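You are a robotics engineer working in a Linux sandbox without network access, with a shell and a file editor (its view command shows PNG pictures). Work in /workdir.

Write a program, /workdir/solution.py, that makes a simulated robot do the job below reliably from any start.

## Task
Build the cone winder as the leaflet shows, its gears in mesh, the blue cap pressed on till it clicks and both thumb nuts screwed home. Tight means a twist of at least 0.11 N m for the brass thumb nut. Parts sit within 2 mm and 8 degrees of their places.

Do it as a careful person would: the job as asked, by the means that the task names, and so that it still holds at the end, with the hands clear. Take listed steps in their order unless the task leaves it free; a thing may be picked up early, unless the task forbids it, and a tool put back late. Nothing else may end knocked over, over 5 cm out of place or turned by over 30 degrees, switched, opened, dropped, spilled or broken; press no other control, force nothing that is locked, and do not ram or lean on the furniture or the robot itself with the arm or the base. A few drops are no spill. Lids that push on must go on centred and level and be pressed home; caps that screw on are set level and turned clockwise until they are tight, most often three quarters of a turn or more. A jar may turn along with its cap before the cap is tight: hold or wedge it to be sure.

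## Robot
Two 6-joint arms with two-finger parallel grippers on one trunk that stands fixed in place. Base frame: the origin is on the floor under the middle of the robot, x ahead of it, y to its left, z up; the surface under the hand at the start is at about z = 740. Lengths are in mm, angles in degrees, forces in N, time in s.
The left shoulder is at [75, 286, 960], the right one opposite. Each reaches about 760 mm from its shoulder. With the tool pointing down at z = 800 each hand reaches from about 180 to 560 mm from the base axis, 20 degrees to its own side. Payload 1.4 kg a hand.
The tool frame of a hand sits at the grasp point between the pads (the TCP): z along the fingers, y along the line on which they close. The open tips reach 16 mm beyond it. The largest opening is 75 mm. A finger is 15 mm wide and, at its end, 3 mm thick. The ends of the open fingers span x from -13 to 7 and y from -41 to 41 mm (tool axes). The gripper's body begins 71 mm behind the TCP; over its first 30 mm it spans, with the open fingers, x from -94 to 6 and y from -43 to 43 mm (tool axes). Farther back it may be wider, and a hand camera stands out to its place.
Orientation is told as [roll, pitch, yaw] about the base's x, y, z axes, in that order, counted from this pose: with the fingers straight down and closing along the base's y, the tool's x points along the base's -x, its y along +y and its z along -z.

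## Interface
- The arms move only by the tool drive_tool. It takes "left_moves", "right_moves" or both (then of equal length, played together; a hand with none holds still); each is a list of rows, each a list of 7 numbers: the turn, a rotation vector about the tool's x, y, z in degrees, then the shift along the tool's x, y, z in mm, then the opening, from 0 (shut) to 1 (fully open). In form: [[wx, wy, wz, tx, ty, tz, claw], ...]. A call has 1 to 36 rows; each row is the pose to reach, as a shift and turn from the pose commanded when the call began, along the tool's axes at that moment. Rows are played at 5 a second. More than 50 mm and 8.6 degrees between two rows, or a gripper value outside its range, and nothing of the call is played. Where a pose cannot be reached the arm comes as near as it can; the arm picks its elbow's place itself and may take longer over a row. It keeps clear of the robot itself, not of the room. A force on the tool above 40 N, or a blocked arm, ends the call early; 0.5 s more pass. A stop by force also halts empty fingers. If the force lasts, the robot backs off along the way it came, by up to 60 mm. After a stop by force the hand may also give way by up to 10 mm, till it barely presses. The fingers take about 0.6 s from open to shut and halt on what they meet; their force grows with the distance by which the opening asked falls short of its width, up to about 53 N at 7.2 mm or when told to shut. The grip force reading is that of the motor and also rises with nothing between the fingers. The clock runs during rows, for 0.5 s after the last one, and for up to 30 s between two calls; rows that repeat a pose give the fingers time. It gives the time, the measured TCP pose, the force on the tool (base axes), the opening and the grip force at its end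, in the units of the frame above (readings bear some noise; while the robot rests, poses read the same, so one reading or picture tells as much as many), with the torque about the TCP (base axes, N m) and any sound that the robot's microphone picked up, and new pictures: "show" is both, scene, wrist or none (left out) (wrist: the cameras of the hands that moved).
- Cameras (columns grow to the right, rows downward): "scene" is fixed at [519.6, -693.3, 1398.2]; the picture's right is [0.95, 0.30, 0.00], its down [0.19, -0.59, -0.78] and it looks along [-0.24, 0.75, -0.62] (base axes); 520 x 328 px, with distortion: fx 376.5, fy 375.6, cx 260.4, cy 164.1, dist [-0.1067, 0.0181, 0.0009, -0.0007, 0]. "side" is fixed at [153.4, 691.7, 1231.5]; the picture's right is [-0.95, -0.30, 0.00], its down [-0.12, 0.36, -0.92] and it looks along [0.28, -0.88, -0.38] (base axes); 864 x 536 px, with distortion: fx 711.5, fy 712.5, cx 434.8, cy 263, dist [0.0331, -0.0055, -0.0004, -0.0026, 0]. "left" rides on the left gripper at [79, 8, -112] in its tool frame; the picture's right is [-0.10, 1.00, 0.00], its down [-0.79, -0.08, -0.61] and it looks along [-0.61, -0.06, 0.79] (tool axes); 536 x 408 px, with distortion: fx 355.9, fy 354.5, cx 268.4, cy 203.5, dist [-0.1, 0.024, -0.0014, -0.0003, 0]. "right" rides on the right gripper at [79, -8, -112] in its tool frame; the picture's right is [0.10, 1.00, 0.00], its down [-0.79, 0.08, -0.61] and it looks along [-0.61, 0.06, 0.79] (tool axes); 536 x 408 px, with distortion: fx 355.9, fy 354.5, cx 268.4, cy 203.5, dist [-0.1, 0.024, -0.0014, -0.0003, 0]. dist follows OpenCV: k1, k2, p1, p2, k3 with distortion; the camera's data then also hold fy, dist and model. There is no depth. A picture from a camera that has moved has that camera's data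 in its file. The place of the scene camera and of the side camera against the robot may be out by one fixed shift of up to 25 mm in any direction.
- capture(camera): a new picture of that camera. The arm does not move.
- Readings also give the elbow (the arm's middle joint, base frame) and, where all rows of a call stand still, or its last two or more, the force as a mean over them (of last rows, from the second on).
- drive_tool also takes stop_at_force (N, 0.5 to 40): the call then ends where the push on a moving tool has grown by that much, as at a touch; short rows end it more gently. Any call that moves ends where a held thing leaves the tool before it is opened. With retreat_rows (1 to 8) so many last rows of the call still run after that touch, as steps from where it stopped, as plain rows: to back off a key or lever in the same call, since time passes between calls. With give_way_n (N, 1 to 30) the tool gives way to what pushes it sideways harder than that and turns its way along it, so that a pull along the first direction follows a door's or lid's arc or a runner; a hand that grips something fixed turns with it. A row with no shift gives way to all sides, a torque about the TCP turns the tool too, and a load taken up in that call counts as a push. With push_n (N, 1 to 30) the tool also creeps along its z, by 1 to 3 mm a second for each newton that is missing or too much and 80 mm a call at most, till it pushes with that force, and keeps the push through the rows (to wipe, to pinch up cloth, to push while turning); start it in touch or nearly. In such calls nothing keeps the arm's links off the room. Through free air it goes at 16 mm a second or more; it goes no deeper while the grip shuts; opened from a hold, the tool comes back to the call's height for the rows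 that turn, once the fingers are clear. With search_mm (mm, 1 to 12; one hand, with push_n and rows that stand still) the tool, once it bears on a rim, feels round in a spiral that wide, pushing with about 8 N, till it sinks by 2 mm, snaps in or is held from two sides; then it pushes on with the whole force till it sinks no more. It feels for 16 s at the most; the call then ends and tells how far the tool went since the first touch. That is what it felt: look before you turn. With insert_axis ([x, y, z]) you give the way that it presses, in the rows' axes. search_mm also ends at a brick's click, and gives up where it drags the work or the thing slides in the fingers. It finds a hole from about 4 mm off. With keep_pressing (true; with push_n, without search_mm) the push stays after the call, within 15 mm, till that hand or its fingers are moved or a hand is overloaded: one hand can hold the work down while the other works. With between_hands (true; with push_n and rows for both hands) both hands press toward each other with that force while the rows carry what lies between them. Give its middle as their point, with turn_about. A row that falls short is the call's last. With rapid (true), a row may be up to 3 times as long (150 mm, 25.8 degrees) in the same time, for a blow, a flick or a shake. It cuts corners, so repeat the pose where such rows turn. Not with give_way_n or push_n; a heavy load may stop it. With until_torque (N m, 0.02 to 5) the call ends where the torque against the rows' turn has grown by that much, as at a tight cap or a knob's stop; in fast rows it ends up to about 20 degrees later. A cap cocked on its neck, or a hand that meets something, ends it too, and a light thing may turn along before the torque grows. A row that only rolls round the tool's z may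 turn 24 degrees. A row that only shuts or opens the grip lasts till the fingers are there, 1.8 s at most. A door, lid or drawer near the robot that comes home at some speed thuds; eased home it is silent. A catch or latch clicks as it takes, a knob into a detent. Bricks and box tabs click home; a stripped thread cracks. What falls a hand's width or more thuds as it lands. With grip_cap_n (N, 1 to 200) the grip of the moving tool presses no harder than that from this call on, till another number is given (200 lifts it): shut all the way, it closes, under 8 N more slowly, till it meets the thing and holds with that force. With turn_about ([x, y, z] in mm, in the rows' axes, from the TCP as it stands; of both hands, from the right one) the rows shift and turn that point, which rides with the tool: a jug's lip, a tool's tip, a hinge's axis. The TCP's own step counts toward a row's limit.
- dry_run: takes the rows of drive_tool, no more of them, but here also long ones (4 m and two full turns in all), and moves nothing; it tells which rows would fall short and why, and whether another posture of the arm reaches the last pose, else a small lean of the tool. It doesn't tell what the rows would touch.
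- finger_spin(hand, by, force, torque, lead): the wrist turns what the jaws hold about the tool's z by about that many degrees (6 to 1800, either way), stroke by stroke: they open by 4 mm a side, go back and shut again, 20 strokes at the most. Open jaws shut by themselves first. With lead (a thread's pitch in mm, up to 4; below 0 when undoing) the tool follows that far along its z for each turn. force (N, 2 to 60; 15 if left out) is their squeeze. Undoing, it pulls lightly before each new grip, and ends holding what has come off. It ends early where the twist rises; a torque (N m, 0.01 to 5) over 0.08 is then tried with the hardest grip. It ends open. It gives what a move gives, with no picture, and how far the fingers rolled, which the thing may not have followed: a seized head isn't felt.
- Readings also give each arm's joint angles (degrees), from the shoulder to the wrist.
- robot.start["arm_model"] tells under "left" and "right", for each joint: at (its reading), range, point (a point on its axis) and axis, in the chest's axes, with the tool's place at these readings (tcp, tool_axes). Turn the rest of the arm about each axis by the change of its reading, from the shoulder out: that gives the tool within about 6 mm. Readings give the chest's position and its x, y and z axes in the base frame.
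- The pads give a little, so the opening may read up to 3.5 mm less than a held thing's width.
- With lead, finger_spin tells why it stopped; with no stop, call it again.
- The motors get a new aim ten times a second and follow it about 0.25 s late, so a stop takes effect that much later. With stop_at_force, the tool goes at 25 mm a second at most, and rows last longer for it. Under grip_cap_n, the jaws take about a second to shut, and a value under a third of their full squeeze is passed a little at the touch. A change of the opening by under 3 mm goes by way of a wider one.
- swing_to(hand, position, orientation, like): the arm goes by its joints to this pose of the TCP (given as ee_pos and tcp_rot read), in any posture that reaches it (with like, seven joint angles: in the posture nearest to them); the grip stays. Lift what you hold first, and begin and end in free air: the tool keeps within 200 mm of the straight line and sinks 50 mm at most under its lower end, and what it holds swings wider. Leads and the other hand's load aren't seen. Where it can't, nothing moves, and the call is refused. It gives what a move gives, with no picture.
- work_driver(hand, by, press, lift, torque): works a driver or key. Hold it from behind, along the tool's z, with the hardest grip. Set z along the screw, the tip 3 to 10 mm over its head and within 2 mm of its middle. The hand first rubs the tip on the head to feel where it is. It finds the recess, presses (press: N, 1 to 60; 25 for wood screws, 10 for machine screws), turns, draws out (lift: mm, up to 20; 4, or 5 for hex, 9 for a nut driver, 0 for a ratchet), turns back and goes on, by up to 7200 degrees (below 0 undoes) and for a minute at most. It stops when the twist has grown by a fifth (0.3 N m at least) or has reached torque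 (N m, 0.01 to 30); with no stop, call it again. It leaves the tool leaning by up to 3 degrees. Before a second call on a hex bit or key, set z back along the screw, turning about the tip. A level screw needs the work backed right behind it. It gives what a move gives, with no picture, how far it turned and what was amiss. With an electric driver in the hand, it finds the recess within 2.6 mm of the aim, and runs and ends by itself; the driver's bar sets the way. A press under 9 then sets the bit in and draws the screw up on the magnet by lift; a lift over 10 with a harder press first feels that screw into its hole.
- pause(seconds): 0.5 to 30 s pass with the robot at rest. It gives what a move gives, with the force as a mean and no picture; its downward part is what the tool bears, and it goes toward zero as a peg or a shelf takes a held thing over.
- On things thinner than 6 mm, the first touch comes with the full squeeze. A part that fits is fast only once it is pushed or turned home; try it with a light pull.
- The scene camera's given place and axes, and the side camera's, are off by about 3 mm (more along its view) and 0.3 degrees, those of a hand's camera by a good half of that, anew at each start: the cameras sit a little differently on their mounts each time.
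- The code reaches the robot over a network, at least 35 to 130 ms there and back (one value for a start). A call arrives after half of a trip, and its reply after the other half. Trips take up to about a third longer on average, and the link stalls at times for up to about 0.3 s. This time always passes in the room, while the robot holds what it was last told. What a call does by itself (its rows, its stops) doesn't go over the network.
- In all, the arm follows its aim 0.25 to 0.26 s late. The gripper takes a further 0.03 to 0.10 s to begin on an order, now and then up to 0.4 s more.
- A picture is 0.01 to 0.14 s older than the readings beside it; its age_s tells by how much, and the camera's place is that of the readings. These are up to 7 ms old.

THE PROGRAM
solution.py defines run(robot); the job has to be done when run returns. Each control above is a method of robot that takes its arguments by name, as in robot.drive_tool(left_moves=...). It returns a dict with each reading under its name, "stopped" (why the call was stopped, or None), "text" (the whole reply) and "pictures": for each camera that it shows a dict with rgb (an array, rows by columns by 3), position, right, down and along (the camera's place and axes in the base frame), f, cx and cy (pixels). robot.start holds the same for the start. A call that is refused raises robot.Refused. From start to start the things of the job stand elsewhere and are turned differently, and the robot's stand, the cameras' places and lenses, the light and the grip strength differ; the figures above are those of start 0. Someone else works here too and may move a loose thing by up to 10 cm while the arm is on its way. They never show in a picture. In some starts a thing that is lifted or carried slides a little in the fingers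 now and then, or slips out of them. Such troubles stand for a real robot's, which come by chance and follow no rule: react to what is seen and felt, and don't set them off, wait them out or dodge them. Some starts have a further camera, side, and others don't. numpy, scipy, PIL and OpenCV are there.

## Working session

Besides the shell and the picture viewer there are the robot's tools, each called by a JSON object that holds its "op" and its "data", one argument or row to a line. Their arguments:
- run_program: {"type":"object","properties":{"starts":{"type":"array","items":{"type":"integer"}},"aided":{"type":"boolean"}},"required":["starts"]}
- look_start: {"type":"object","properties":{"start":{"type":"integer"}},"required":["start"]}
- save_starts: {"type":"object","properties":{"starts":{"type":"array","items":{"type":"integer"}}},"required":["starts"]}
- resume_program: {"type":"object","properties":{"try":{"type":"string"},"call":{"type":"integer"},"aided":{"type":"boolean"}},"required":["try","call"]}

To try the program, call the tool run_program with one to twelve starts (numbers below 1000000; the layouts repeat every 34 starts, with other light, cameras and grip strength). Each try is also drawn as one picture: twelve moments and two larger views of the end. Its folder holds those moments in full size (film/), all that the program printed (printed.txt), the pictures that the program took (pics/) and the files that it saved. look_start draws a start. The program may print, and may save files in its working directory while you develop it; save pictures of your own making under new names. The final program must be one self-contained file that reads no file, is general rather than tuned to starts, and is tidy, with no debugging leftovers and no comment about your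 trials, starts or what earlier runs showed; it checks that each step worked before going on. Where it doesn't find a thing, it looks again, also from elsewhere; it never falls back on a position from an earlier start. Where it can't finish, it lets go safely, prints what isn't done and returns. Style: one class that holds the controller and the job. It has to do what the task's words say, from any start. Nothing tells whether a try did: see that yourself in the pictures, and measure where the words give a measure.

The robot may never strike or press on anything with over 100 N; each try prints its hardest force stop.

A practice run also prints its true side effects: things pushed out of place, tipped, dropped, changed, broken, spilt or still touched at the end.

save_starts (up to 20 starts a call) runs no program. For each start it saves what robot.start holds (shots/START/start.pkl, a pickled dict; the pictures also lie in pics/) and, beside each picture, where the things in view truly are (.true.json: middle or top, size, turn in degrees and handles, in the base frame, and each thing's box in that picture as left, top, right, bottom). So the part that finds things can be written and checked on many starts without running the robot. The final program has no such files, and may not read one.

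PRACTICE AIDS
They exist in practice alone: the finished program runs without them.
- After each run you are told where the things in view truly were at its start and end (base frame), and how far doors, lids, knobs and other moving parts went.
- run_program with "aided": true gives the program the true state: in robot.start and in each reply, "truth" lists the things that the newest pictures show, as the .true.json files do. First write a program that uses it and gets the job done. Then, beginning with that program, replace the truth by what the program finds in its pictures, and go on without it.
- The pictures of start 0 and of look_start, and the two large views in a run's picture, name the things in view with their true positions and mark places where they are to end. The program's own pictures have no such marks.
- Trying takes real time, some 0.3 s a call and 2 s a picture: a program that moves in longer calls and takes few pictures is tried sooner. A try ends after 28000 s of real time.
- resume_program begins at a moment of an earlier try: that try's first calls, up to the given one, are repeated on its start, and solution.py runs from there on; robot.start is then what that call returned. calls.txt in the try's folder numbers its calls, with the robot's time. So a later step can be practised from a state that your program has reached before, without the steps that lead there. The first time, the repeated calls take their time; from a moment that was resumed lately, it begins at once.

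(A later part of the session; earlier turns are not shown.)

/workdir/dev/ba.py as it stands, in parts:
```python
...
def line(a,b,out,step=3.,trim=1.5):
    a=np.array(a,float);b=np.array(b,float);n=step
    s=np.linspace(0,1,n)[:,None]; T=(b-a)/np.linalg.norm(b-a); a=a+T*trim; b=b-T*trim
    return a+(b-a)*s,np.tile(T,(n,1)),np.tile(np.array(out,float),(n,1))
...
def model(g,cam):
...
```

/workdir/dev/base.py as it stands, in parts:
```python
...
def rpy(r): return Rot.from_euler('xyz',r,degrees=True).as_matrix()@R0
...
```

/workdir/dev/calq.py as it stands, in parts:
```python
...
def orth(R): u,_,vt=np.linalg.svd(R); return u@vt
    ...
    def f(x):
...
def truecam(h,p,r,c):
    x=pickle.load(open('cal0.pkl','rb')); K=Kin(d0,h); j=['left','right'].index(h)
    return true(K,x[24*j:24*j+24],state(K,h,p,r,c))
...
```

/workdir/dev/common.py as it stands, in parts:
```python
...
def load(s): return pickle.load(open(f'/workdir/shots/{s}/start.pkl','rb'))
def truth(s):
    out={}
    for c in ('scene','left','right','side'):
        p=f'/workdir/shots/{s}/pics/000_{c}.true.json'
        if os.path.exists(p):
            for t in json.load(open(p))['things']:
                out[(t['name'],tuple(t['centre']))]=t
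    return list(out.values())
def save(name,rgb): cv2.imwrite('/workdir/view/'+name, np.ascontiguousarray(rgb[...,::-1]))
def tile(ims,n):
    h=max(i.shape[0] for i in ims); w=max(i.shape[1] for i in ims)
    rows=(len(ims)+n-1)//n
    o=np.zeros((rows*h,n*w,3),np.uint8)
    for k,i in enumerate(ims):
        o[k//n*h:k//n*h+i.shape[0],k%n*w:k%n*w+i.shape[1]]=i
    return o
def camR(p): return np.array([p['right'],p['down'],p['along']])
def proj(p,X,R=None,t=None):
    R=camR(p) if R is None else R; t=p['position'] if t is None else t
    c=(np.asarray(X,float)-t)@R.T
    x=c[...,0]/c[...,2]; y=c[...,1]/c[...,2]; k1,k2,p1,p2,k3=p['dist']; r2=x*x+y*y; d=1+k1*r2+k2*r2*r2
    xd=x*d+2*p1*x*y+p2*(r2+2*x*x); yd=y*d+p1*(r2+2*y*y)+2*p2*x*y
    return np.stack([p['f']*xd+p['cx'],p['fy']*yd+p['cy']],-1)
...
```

View /workdir/view/a.png

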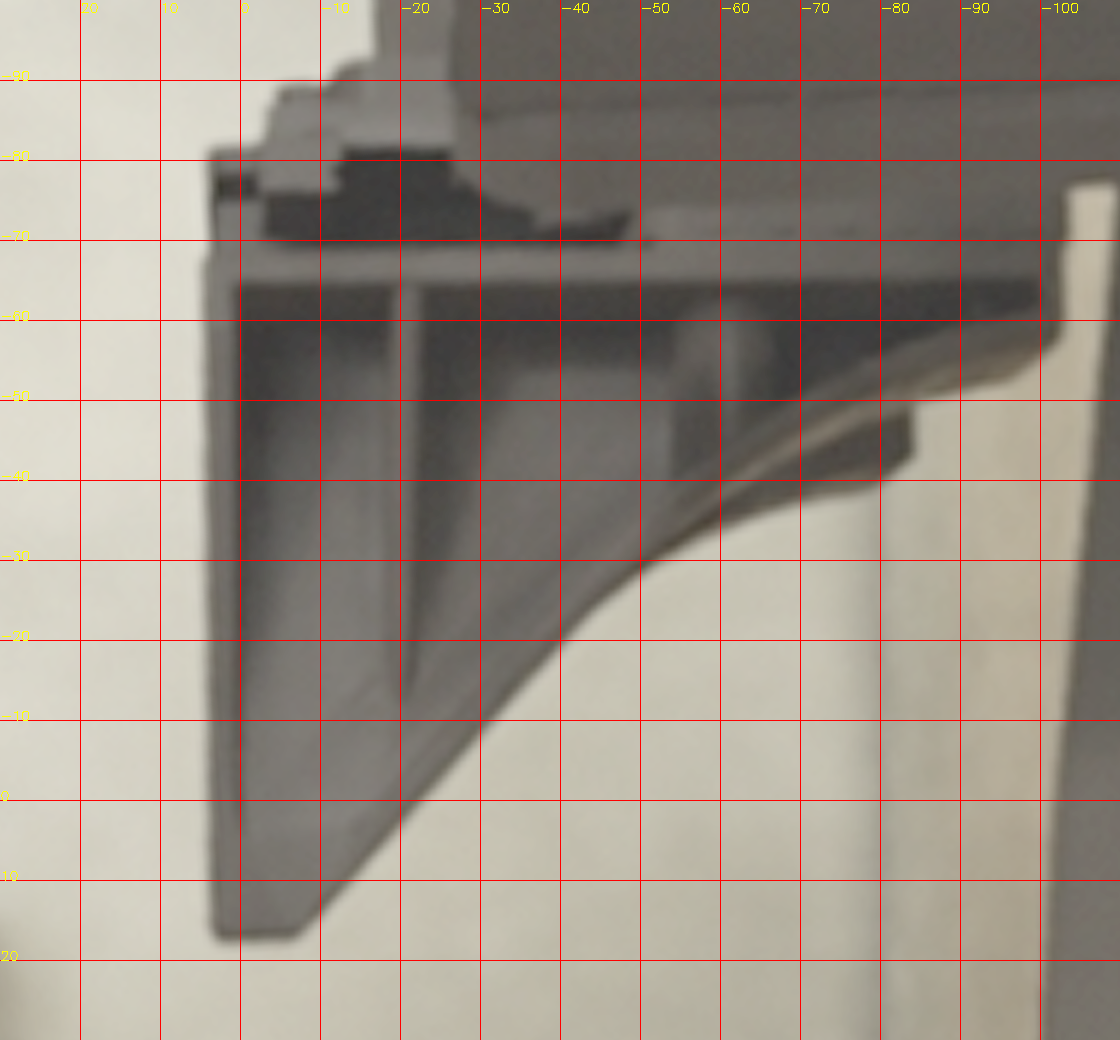

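```bash
cd /workdir/dev; python3 -c "
from calq import *
L=pickle.load(open('../runs/005_start0/log.pkl','rb'))
F=[(h,r['pictures'][h],r) for t,c,r in L if t=='fing' for h in ('left','right') if h in r['pictures']]
print([(h,r[h+'_finger_gap']) for h,p,r in F])
ims=[]
for i,mode in ((0,'x'),(0,'y'),(0,'y-')):
    h,p,r=F[i]; pr=np.array(r[h+'_ee_pos']); Rr=rpy(r[h+'_tcp_rot']); ct=Rr.T@(p['position']-pr); cR=orth(camR(p))@Rr; g=r[h+'_finger_gap']/2; print(ct)
    s=.2; zs=np.arange(-100,30,s)
    if mode=='x': xs=np.arange(80,-80,-s); X,Z=np.meshgrid(xs,zs); P=np.stack([X*0+6.8,X,Z],-1); x0=80
    else: xs=np.arange(20,-60,-s); X,Z=np.meshgrid(xs,zs); P=np.stack([X,X*0+(g if mode=='y' else -g),Z],-1); x0=20
    uv=proj(p,P,cR,ct).astype(np.float32)
    im=cv2.remap(p['rgb'],uv[...,0],uv[...,1],cv2.INTER_CUBIC); im=np.clip(255*(im/255.)**.55,0,255).astype(np.uint8)
    for x in range(-100,90,10): cv2.line(im,(int((x0-x)/s),0),(int((x0-x)/s),2000),(255,0,0)); cv2.putText(im,str(x),(int((x0-x)/s),12),0,.45,(255,255,0))
    for z in range(-90,30,10): cv2.line(im,(0,int((z+100)/s)),(2000,int((z+100)/s)),(255,0,0)); cv2.putText(im,str(z),(0,int((z+100)/s)),0,.45,(255,255,0))
    ims.append(im)
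save('a.png',np.hstack(ims))
"
```

```text
[('right', 74.9), ('right', 49.7), ('right', 24.7), ('right', 0.0), ('left', 74.7), ('left', 50.0), ('left', 25.3), ('left', 0.0)]
[  79.88   -8.05 -112.49]
[  79.88   -8.05 -112.49]
[  79.88   -8.05 -112.49]
```

View /workdir/view/a.png

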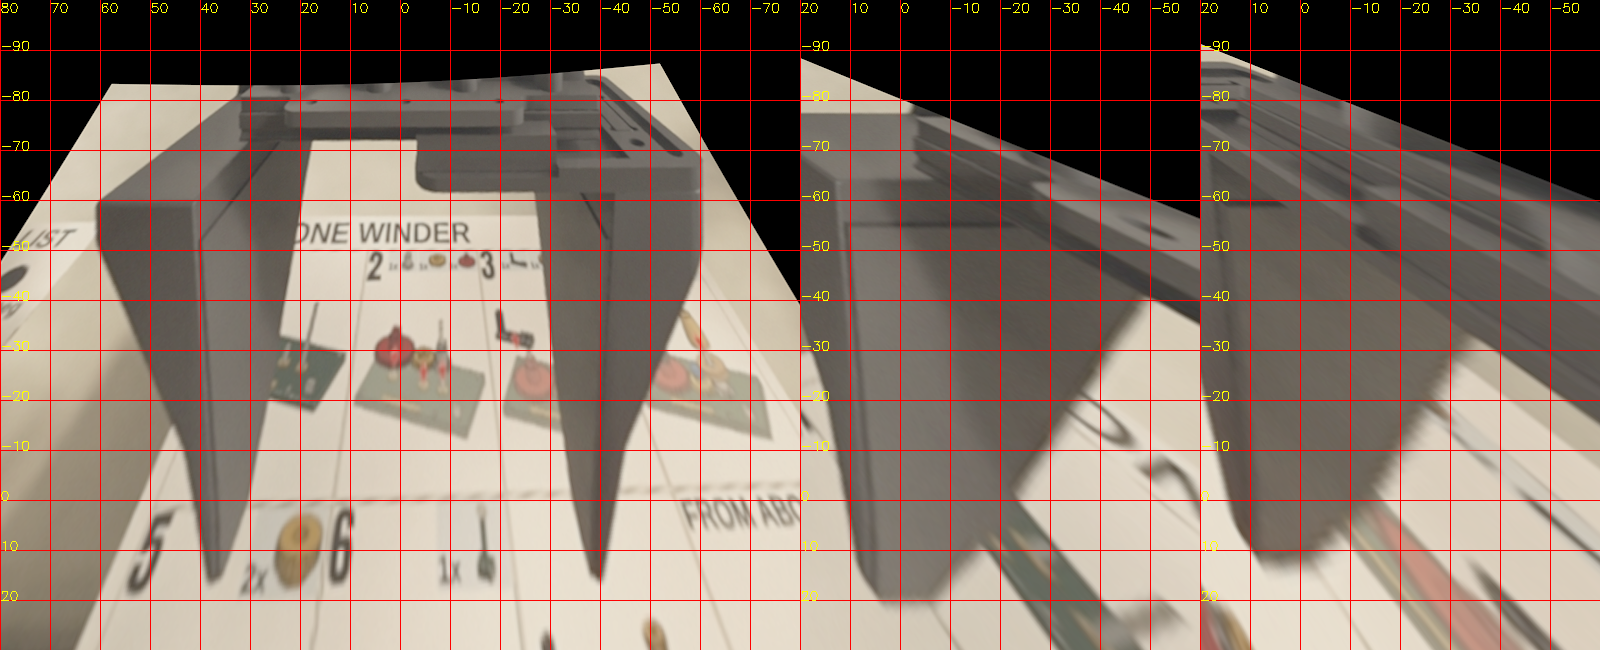

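```bash
cd /workdir/dev; cat > vis.py <<'E'
from types import SimpleNamespace as Record

import cv2
import numpy as np
from scipy.spatial import ConvexHull

UP = np.array([0.0, 0.0, 1.0])


# ---------------------------------------------------------------- rigid motions

def turn(vector):
    """Rotation matrix of a rotation vector in degrees."""
    return cv2.Rodrigues(np.radians(np.asarray(vector, float)))[0]


def turn_of(matrix):
    """Rotation vector, in degrees, of a rotation matrix."""
    axis = np.array([matrix[2, 1] - matrix[1, 2], matrix[0, 2] - matrix[2, 0], matrix[1, 0] - matrix[0, 1]]) / 2
    sine, cosine = np.linalg.norm(axis), (np.trace(matrix) - 1) / 2
    if sine < 1e-9:
        return np.degrees(cv2.Rodrigues(np.ascontiguousarray(matrix))[0].ravel())
    return axis / sine * np.degrees(np.arctan2(sine, cosine))


def frame(place=(0, 0, 0), axes=None):
    pose = np.eye(4)
    pose[:3, 3] = place
    if axes is not None:
        left, _, right = np.linalg.svd(axes)
        pose[:3, :3] = left @ right
    return pose


def upright(place, yaw=0.0):
    return frame(place, turn([0, 0, yaw]))


def inverse(pose):
    return frame(-pose[:3, :3].T @ pose[:3, 3], pose[:3, :3].T)


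def carry(pose, points):
    return np.asarray(points, float) @ pose[:3, :3].T + pose[:3, 3]


def nudge(pose, step):
    """The pose shifted by step[:3] and turned about its own origin by step[3:], along the outer axes."""
    return frame(pose[:3, 3] + step[:3], turn(step[3:]) @ pose[:3, :3])


def offset(pose, other):
    """The step that nudges pose to other."""
    return np.r_[other[:3, 3] - pose[:3, 3], turn_of(other[:3, :3] @ pose[:3, :3].T)]


def yaw_of(pose):
    return np.degrees(np.arctan2(pose[1, 0] - pose[0, 1], pose[0, 0] + pose[1, 1]))


def lean_of(pose):
    return np.degrees(np.arccos(np.clip(pose[2, 2], -1, 1)))


def wrap(angle, period=360.0):
    return (angle + period / 2) % period - period / 2


# ---------------------------------------------------------------- shapes

def circle(count):
    angles = np.arange(count) * 2 * np.pi / count
    return np.c_[np.cos(angles), np.sin(angles)]


def hull(points):
    """Half spaces, as rows (normal, offset), whose meet is the convex hull of the points."""
    return np.unique(ConvexHull(points).equations.round(4), axis=0)


def prism(foot, top, low, high):
    return np.r_[np.c_[foot, np.full(len(foot), low)], np.c_[top, np.full(len(top), high)]]


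def drum(radius, low, high, top=None, at=(0, 0), sign=0, rims=(True, True)):
    """An upright cylinder or cone. sign tells if it is redder (1) or less red (-1) than what lies around it."""
    top = radius if top is None else top
    corners = prism(at + radius * circle(14), at + top * circle(14), low, high)
    return Record(kind="drum", radius=radius, top=top, low=low, high=high, at=np.array(at, float), sign=sign,
                  rims=rims, corners=corners)


def block(half_x, half_y, low, high, at=(0, 0), sign=0):
    outline = np.array(at, float) + np.array([[1, -1], [1, 1], [-1, 1], [-1, -1]]) * [half_x, half_y]
    return Record(kind="block", outline=outline, low=low, high=high, sign=sign,
                  corners=prism(outline, outline, low, high))


def teeth(count, flank, high, phase):
    """A gear rim. flank lists the radius and half width of a tooth from its root to its tip."""
    side = [(radius, -half) for radius, half in flank] + [(radius, half) for radius, half in flank[::-1]]
    outline = np.vstack([np.array(side) @ turn([0, 0, phase + 360 * k / count])[:2, :2].T for k in range(count)])
    root = flank[0][0] * circle(14)
    return Record(kind="teeth", outline=outline, count=count, root=flank[0][0], tip=flank[-1][0], low=0.0, high=high,
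                  sign=0, corners=prism(root, root, 0, high))


def mark(solid):
    """Only the top outline of a solid: a hole's mouth or a flat patch."""
    solid.corners = None
    solid.low = solid.high
    return solid


def shape(*solids):
    hulls = [hull(solid.corners) for solid in solids if solid.corners is not None]
    return Record(solids=solids, hulls=hulls)


def strokes(starts, ends, outward, spacing, sign):
    """Sample straight edges. Each row holds a point, its tangent, the outward direction and the sign."""
    starts, ends = np.atleast_2d(starts), np.atleast_2d(ends)
    lengths = np.linalg.norm(ends - starts, axis=1)
    counts = np.maximum(np.round(lengths / spacing), 1).astype(int)
    index = np.repeat(np.arange(len(starts)), counts)
    share = (np.arange(len(index)) - np.repeat(np.cumsum(counts) - counts, counts) + 0.5) / counts[index]
    along = (ends - starts)[index]
    return np.c_[starts[index] + along * share[:, None], along / lengths[index, None],
                 np.atleast_2d(outward)[index], np.broadcast_to(sign, len(starts))[index]]


def drum_edges(solid, eye, spacing):
    toward = eye[:2] - solid.at
    distance = max(np.linalg.norm(toward), 1e-6)
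    taper = (solid.top - solid.radius) / max(solid.high - solid.low, 1e-6)
    limit = (solid.radius + taper * (eye[2] - solid.low)) / distance
    rows = []
    for radius, height, shown, on_top in ((solid.radius, solid.low, solid.rims[0] and solid.corners is not None, False),
                                          (solid.top, solid.high, solid.rims[1], True)):
        if shown:
            out = circle(max(10, int(2 * np.pi * radius / spacing)))
            facing = out @ toward / distance > limit
            flat = np.zeros(len(out))
            sign = np.where(facing & on_top & (solid.corners is not None), 0, solid.sign)
            rim = np.c_[solid.at + radius * out, flat + height, -out[:, 1], out[:, 0], flat, out, flat, sign]
            rows.append(rim if on_top else rim[facing])
    if solid.corners is not None and abs(limit) < 1:
        angles = np.arctan2(toward[1], toward[0]) + np.array([-1, 1]) * np.arccos(limit)
        out = np.c_[np.cos(angles), np.sin(angles)]
        ends = prism(solid.at + solid.radius * out, solid.at + solid.top * out, solid.low, solid.high)
        rows.append(strokes(ends[:2], ends[2:], np.c_[out, [0, 0]], spacing, solid.sign))
    return rows


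def outline_edges(solid, eye, spacing):
    here, after = solid.outline, np.roll(solid.outline, -1, axis=0)
    count = len(here)
    out = np.c_[after[:, 1] - here[:, 1], here[:, 0] - after[:, 0], np.zeros(count)]
    out /= np.linalg.norm(out, axis=1)[:, None]
    facing = ((eye[:2] - here) * out[:, :2]).sum(1) > 0
    low, high = np.split(prism(here, here, solid.low, solid.high), 2)
    sign = np.where(facing & (solid.corners is not None), 0, solid.sign)
    rows = [strokes(high, np.roll(high, -1, axis=0), out, spacing, sign)]
    if solid.kind == "block" and solid.corners is not None and facing.any():
        rows.append(strokes(low[facing], np.roll(low, -1, axis=0)[facing], out[facing], spacing, solid.sign))
        before = np.roll(facing, 1)
        seen = facing | before
        back = np.where(facing[:, None], np.roll(out, 1, axis=0), out)
        rows.append(strokes(low[seen], high[seen], back[seen], spacing, np.where(facing & before, 0, solid.sign)[seen]))
    return rows


def hidden(points, eye, hulls, skin=0.0):
    """Which of the points have one of the hulls, grown by skin, between them and the eye."""
    covered = np.zeros(len(points), bool)
    for planes in hulls:
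        near = points @ planes[:, :3].T + planes[:, 3] - skin
        far = planes[:, :3] @ eye + planes[:, 3] - skin
        crossing = near / np.where(np.abs(near - far) < 1e-9, 1e-9, near - far)
        enter = np.where((near > 0) & (far <= 0), crossing, 0).max(1)
        leave = np.where((near <= 0) & (far > 0), crossing, 1).min(1)
        covered |= (enter < leave) & ~((near > 0) & (far > 0)).any(1)
    return covered


def edges(model, eye, spacing):
    """The edges of a shape that an eye (in the shape's own frame) sees."""
    rows = []
    for solid in model.solids:
        if solid.kind == "lines":
            rows.append(strokes(solid.starts, solid.ends, solid.outward, spacing, solid.sign))
        else:
            rows += (drum_edges if solid.kind == "drum" else outline_edges)(solid, eye, spacing)
    rows = np.vstack(rows)
    return rows[~hidden(rows[:, :3], eye, model.hulls, -0.3)]


def placed(hulls, pose):
    """Hulls of a shape, taken to where the shape stands."""
    moved = []
    for planes in hulls:
        normals = planes[:, :3] @ pose[:3, :3].T
        moved.append(np.c_[normals, planes[:, 3] - normals @ pose[:3, 3]])
    return moved


# ---------------------------------------------------------------- pictures

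def project(view, points):
    """Pixels of points; those that lie behind the camera or far outside the picture come out negative."""
    local = (points - view.eye[:3, 3].astype(points.dtype)) @ view.eye[:3, :3].astype(points.dtype)
    depth = np.maximum(local[..., 2], 1e-3)
    x, y = np.clip(local[..., 0] / depth, -2, 2), np.clip(local[..., 1] / depth, -2, 2)
    fx, fy, cx, cy, k1, k2, p1, p2 = view.lens
    square = x * x + y * y
    gain = 1 + square * (k1 + k2 * square)
    u = fx * (x * gain + 2 * p1 * x * y + p2 * (square + 2 * x * x)) + cx
    v = fy * (y * gain + 2 * p2 * x * y + p1 * (square + 2 * y * y)) + cy
    return np.where((square < 2)[..., None], np.stack([u, v], -1), -1000)


def make_view(picture, eye):
    lens = [float(v) for v in (picture["f"], picture["fy"], picture["cx"], picture["cy"], *picture["dist"][:4])]
    smooth = cv2.GaussianBlur(picture["rgb"].astype(np.float32), (0, 0), 0.7)
    return Record(rgb=picture["rgb"], smooth=smooth, lens=lens, eye=eye, blockers=[])


def in_picture(view, pixels, margin=3):
    height, width = view.rgb.shape[:2]
    u, v = pixels[..., 0], pixels[..., 1]
    return (u > margin) & (u < width - 1 - margin) & (v > margin) & (v < height - 1 - margin)


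def sample(image, pixels, method=cv2.INTER_LINEAR):
    pixels = np.ascontiguousarray(pixels, np.float32)
    return cv2.remap(image, pixels, None, method, borderMode=cv2.BORDER_REPLICATE)


def sight(view, model, pose, blockers=(), pixels_apart=4.0):
    """The visible edge samples of a shape at a pose, with their pixels and outward normals in the picture."""
    eye = view.eye[:3, 3]
    spacing = pixels_apart * np.linalg.norm(eye - pose[:3, 3]) / view.lens[0]
    rows = edges(model, carry(inverse(pose), eye), spacing)
    points = carry(pose, rows[:, :3])
    pixels = project(view, points)
    along = project(view, points + 0.1 * rows[:, 3:6] @ pose[:3, :3].T) - pixels
    out = project(view, points + 0.1 * rows[:, 6:9] @ pose[:3, :3].T) - pixels
    length = np.linalg.norm(along, axis=1)
    normals = along[:, ::-1] * [1, -1] / np.maximum(length, 1e-9)[:, None]
    normals *= np.where((normals * out).sum(1) < 0, -1, 1)[:, None]
    weight = np.minimum(length * 10 * spacing / pixels_apart, 1)
    keep = in_picture(view, pixels) & ~hidden(points, eye, view.blockers, 0.8) & ~hidden(points, eye, blockers, -0.3)
    return Record(local=rows[keep, :3], sign=rows[keep, 9], pixels=pixels[keep], normals=normals[keep],
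                  weight=weight[keep], share=keep.mean())


def find_edges(view, seen, reach):
    """For each edge sample, the offset along its normal and the strength of the best edge within reach."""
    steps = np.arange(-reach - 1.5, reach + 1.6, 0.5)
    line = seen.pixels[:, None] + seen.normals[:, None] * steps[:, None]
    along = (seen.normals[:, ::-1] * [1, -1])[:, None]
    profile = sum(sample(view.smooth, line + k * along, cv2.INTER_CUBIC) for k in (-1, 0, 1)) / 3
    change = profile[:, 4:] - profile[:, :-4]
    level = (profile[:, 4:] + profile[:, :-4]).mean(2) / 2
    strength = np.linalg.norm(change, axis=2) * (change[..., 0] * seen.sign[:, None] <= 0)
    before, middle, after = strength[:, :-2], strength[:, 1:-1], strength[:, 2:]
    shift = steps[3:-3] + 0.25 * (before - after) / np.minimum(before - 2 * middle + after, -1e-6)
    contrast = middle / (level[:, 1:-1] + 30)
    merit = contrast ** 2 / (contrast ** 2 + 0.12 ** 2) * ((middle >= before) & (middle > after))
    best = np.argmax(np.sqrt(contrast) * merit * np.exp(-np.square(steps[3:-3] / reach)), axis=1)
    rows = np.arange(len(best))
    return np.clip(shift[rows, best], -reach, reach), merit[rows, best]


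def fit(view, model, pose, spread, reaches=(6, 4, 2.5, 2), blockers=(), start=None):
    """Fit a shape's pose to the edges of a picture, given a prior pose with its 6 x 6 covariance."""
    prior, prior_weight = pose, np.linalg.inv(spread)
    pose = pose if start is None else start
    result = Record(pose=pose, weight=np.zeros((6, 6)), spread=spread, support=0.0, count=0.0, share=0.0)
    for reach in reaches:
        seen = sight(view, model, pose, blockers)
        if len(seen.local) < 6:
            return result
        shift, merit = find_edges(view, seen, reach)
        target = seen.pixels + seen.normals * shift[:, None]
        arms = seen.local @ pose[:3, :3].T
        slope = np.stack([((project(view, pose[:3, 3] + arms + 0.05 * axis) - seen.pixels) * seen.normals).sum(1) / 0.05
                          for axis in np.eye(3)], 1)
        slope = np.c_[slope, np.radians(np.cross(arms, slope))]
        for scale in (reach / 2, reach / 3, reach / 4, reach / 4):
            miss = ((target - project(view, carry(pose, seen.local))) * seen.normals).sum(1)
            trust = merit * seen.weight / (1 + (miss / scale) ** 2) ** 2
            noise = max(0.7, scale) ** 2
            weight = slope.T @ (slope * trust[:, None]) / noise
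            pull = slope.T @ (trust * miss) / noise + prior_weight @ offset(pose, prior)
            pose = nudge(pose, np.linalg.solve(weight + prior_weight, pull))
        count = (merit * seen.weight * np.exp(-np.square(miss))).sum()
        result = Record(pose=pose, weight=weight, spread=np.linalg.inv(weight + prior_weight),
                        support=count / seen.weight.sum(), count=count, share=seen.share)
    return result


def spread_of(*sigmas):
    return np.diag(np.square(np.array(sigmas, float)))
E
cat > dims.py <<'E'
from calq import *
import vis, sys
from vis import *
L=pickle.load(open('../runs/005_start0/log.pkl','rb'))
def drawm(view,model,pose,z=3,blockers=(),im=None,col=(0,255,255)):
    if im is None:
        im=cv2.resize(view.rgb,None,fx=z,fy=z,interpolation=cv2.INTER_CUBIC); im=np.clip(255*(im/255.)**.75,0,255).astype(np.uint8)
    s=sight(view,model,pose,blockers)
    for u in s.pixels: cv2.circle(im,tuple(np.int32(np.round((u+.5)*z-.5))),1,col,-1)
    return im,s.pixels
P={
'small gear wheel':(lambda g:shape(teeth(12,[(g['r0'],g['w0']),(15,g['w1']),(17.2,g['w2'])],g['t'],g['ph']),drum(g['r'],g['t'],g['h']),block(g['s'],g['s'],g['h'],g['H']),mark(drum(g['b'],0,g['H']))),dict(r0=11.9,w0=1.6,w1=1.5,w2=.5,t=10.,ph=0.,r=11.,h=32.,s=7.5,H=43.,b=4.5)),
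'brass gear wheel':(lambda g:shape(teeth(18,[(g['r0'],g['w0']),(22.5,g['w1']),(24.8,g['w2'])],g['t'],0),drum(g['r'],g['t'],g['H']),mark(drum(g['b'],0,g['H']))),dict(r0=19.4,w0=1.9,w1=1.6,w2=.6,t=10.,r=10.,H=18.,b=4.)),
'large gear wheel':(lambda g:shape(teeth(30,[(g['r0'],g['w0']),(37.5,g['w1']),(39.8,g['w2'])],g['t'],g['ph']),drum(g['r'],g['t'],g['h']),block(g['s'],g['s'],g['h'],g['H']),mark(drum(g['b'],0,g['H']))),dict(r0=34.4,w0=2.2,w1=1.6,w2=.7,t=10.,ph=0.,r=12.,h=34.,s=7.5,H=45.,b=4.5)),
'cone plate':(lambda g:shape(drum(26.,0,g['H']),mark(block(g['s'],g['s'],0,g['H']))),dict(H=12.,s=8.2)),
'winding cone':(lambda g:shape(drum(g['r'],g['z'],60,g['top']),mark(drum(g['b'],0,60))),dict(r=20.,z=0.,top=11.,b=4.5)),
'yarn guide':(lambda g:shape(block(15,g['w'],0,g['h']),drum(g['r'],g['h'],g['H'],rims=(1,0))),dict(w=11.,h=17.,r=5.,H=75.)),
'crank handle':(lambda g:shape(block(g['s'],g['s'],0,g['h']),mark(block(g['b'],g['b'],0,g['h'])),block(g['l']/2,g['w'],g['z0'],g['z1'],at=(-g['s']-g['l']/2,0)),drum(g['r'],g['z1'],g['k'],at=(-g['d'],0),rims=(1,0)),drum(g['r'],g['k'],g['H'],g['top'],at=(-g['d'],0),rims=(0,1))),dict(s=13.,h=12.,b=8.2,l=49.,w=9.,z0=0.,z1=8.,r=8.,k=48.,d=54.,H=53.,top=5.)),
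'brass thumb nut2':(lambda g:shape(drum(13,g['z'],g['h'],rims=(1,0)),drum(13,g['h'],g['H'],g['top'],rims=(0,1)),mark(drum(g['b'],0,g['H']))),dict(z=0.5,h=12.5,H=14.,top=12.,b=4.5)),
'blue cap':(lambda g:shape(drum(8.5,0,g['H'])),dict(H=13.)),
}
if __name__=='__main__':
  T={t['name']+('2' if t['centre'][0]==275 else ''):t for t in truth(0)}
  ims=[]
  for name,(mk,g) in P.items():
    V=[]; t0=T[name]; pose=upright(np.r_[t0['centre'][:2],740],t0['yaw'])
    if name=='crank handle': pose=pose@frame((24.5,0,0))
    for t,c,r in L:
        if t==name:
            h=list(r['pictures'])[0]; p=r['pictures'][h]; R,pc,_,_=truecam(h,p,r,c); v=make_view(p,frame(pc,R.T))
            if name=='blue cap' and V: continue
            m=mk(g)
            best=max((fit(v,m,pose,spread_of(4,4,2,.2,.2,3),(4,3,2),start=nudge(pose,np.array([a,b,0,0,0,y]))) for a in (-4,0,4) for b in (-4,0,4) for y in (0,)),key=lambda f:f.support)
            V.append([v,best.pose])
    keys=list(g); n=len(keys); g0=dict(g)
    for rng in (4,4,3,3,2,2,2):
        H=np.zeros((n+6*len(V),)*2); b=np.zeros(len(H)); H[:n,:n]=np.eye(n)*.5; b[:n]=[.5*(g0[k]-g[k]) for k in keys]
        for i,(v,po) in enumerate(V):
            s=sight(v,mk(g),po); sh,me=find_edges(v,s,rng); J=[]
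            for k in keys:
                gg=dict(g); gg[k]+=1e-4; s2=sight(v,mk(gg),po)
                J.append(((s2.pixels-s.pixels)*s.normals).sum(1)/1e-4 if len(s2.pixels)==len(s.pixels) else 0*sh)
            for k in range(6): J.append(((project(v,carry(nudge(po,np.eye(6)[k]*.01),s.local))-s.pixels)*s.normals).sum(1)/.01)
            J=np.clip(np.array(J).T,-10,10); w=me*s.weight/(1+(sh/(rng/3))**2)**2; ix=np.r_[:n,n+6*i:n+6*i+6]
            H[np.ix_(ix,ix)]+=J.T@(J*w[:,None]); b[ix]+=J.T@(w*sh)
            W=1/np.array([3,3,1,.2,.2,1])**2; H[ix[n:],ix[n:]]+=W; b[ix[n:]]+=W*offset(po,pose)
        x=np.linalg.solve(H,b)
        for k,dd in zip(keys,x): g[k]+=dd
        for i in range(len(V)): V[i][1]=nudge(V[i][1],x[n+6*i:][:6])
    print(name,{k:round(float(v),2) for k,v in g.items()})
    for v,po in V:
        print('   ',offset(pose,po),'%.2f'%fit(v,mk(g),po,spread_of(1,1,1,.2,.2,1),(2,)).support)
        im,px=drawm(v,mk(g),po); c=(px.min(0)+px.max(0))/2*3; sz=int(max(np.ptp(px,axis=0).max()*3+30,320))
        ims.append(cv2.resize(cv2.getRectSubPix(im,(sz,sz),tuple(map(float,c))),(320,320),interpolation=cv2.INTER_AREA)[::-1,::-1])
  save('a.png',tile(ims,5))
E
time python3 dims.py
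```

```text
small gear wheel {'r0': 12.08, 'w0': 2.57, 'w1': 1.57, 'w2': 0.08, 't': 9.69, 'ph': -0.16, 'r': 11.02, 'h': 31.95, 's': 7.61, 'H': 42.82, 'b': 4.4}
    [-3.34  0.04 -0.22  0.01 -0.01 -0.  ] 0.20
    [-1.04  0.16 -0.05  0.    0.01  0.15] 0.21
brass gear wheel {'r0': 19.44, 'w0': 1.93, 'w1': 1.62, 'w2': 0.49, 't': 9.56, 'r': 10.05, 'H': 17.66, 'b': 3.79}
    [-3.83  0.48 -0.07 -0.01 -0.    0.06] 0.19
    [-2.5  -0.   -0.32  0.    0.   -0.05] 0.18
large gear wheel {'r0': 34.61, 'w0': 2.21, 'w1': 1.66, 'w2': 0.92, 't': 9.44, 'ph': 0.21, 'r': 12.11, 'h': 33.68, 's': 7.58, 'H': 44.61, 'b': 4.37}
    [-3.76 -0.69 -0.07  0.02 -0.01 -0.17] 0.18
    [-3.89 -3.34 -0.57  0.    0.01  0.34] 0.15
cone plate {'H': 11.18, 's': 8.24}
    [-5.45  4.   -0.15 -0.   -0.01 -0.02] 0.18
    [-1.09  4.21 -0.01  0.   -0.   -0.12] 0.14
winding cone {'r': 21.29, 'z': -0.15, 'top': 10.88, 'b': 4.61}
    [-3.6  -4.13 -0.17  0.06 -0.    0.  ] 0.36
    [-1.95 -3.83 -0.29 -0.02 -0.   -0.  ] 0.26
yarn guide {'w': 10.83, 'h': 16.13, 'r': 5.42, 'H': 75.0}
    [-3.82 -5.79  0.08  0.01 -0.01  0.25] 0.37
    [-5.27 -5.58 -0.   -0.04  0.03 -0.03] 0.36
    [-6.79 -1.99 -0.54  0.06  0.06 -0.06] 0.51
crank handle {'s': 13.0, 'h': 11.27, 'b': 8.45, 'l': 48.48, 'w': 8.84, 'z0': 0.2, 'z1': 8.05, 'r': 8.32, 'k': 47.99, 'd': 54.09, 'H': 53.03, 'top': 5.14}
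    [-4.57 -0.53 -0.31 -0.   -0.   -0.16] 0.28
    [ 3.57 -2.5   0.6  -0.02  0.01  0.11] 0.22
    [-4.38  1.4  -0.06  0.    0.02  1.04] 0.22
brass thumb nut2 {'z': 0.81, 'h': 12.5, 'H': 12.58, 'top': 12.09, 'b': 3.76}
    [-3.35 -2.71  0.02  0.    0.   -0.  ] 0.23
    [-5.67  0.7  -0.57 -0.    0.   -0.  ] 0.32
blue cap {'H': 13.01}
    [-5.49  0.4  -0.18 -0.   -0.   -0.  ] 0.27
real	0m4.292s
user	0m4.002s
sys	0m0.408s
```

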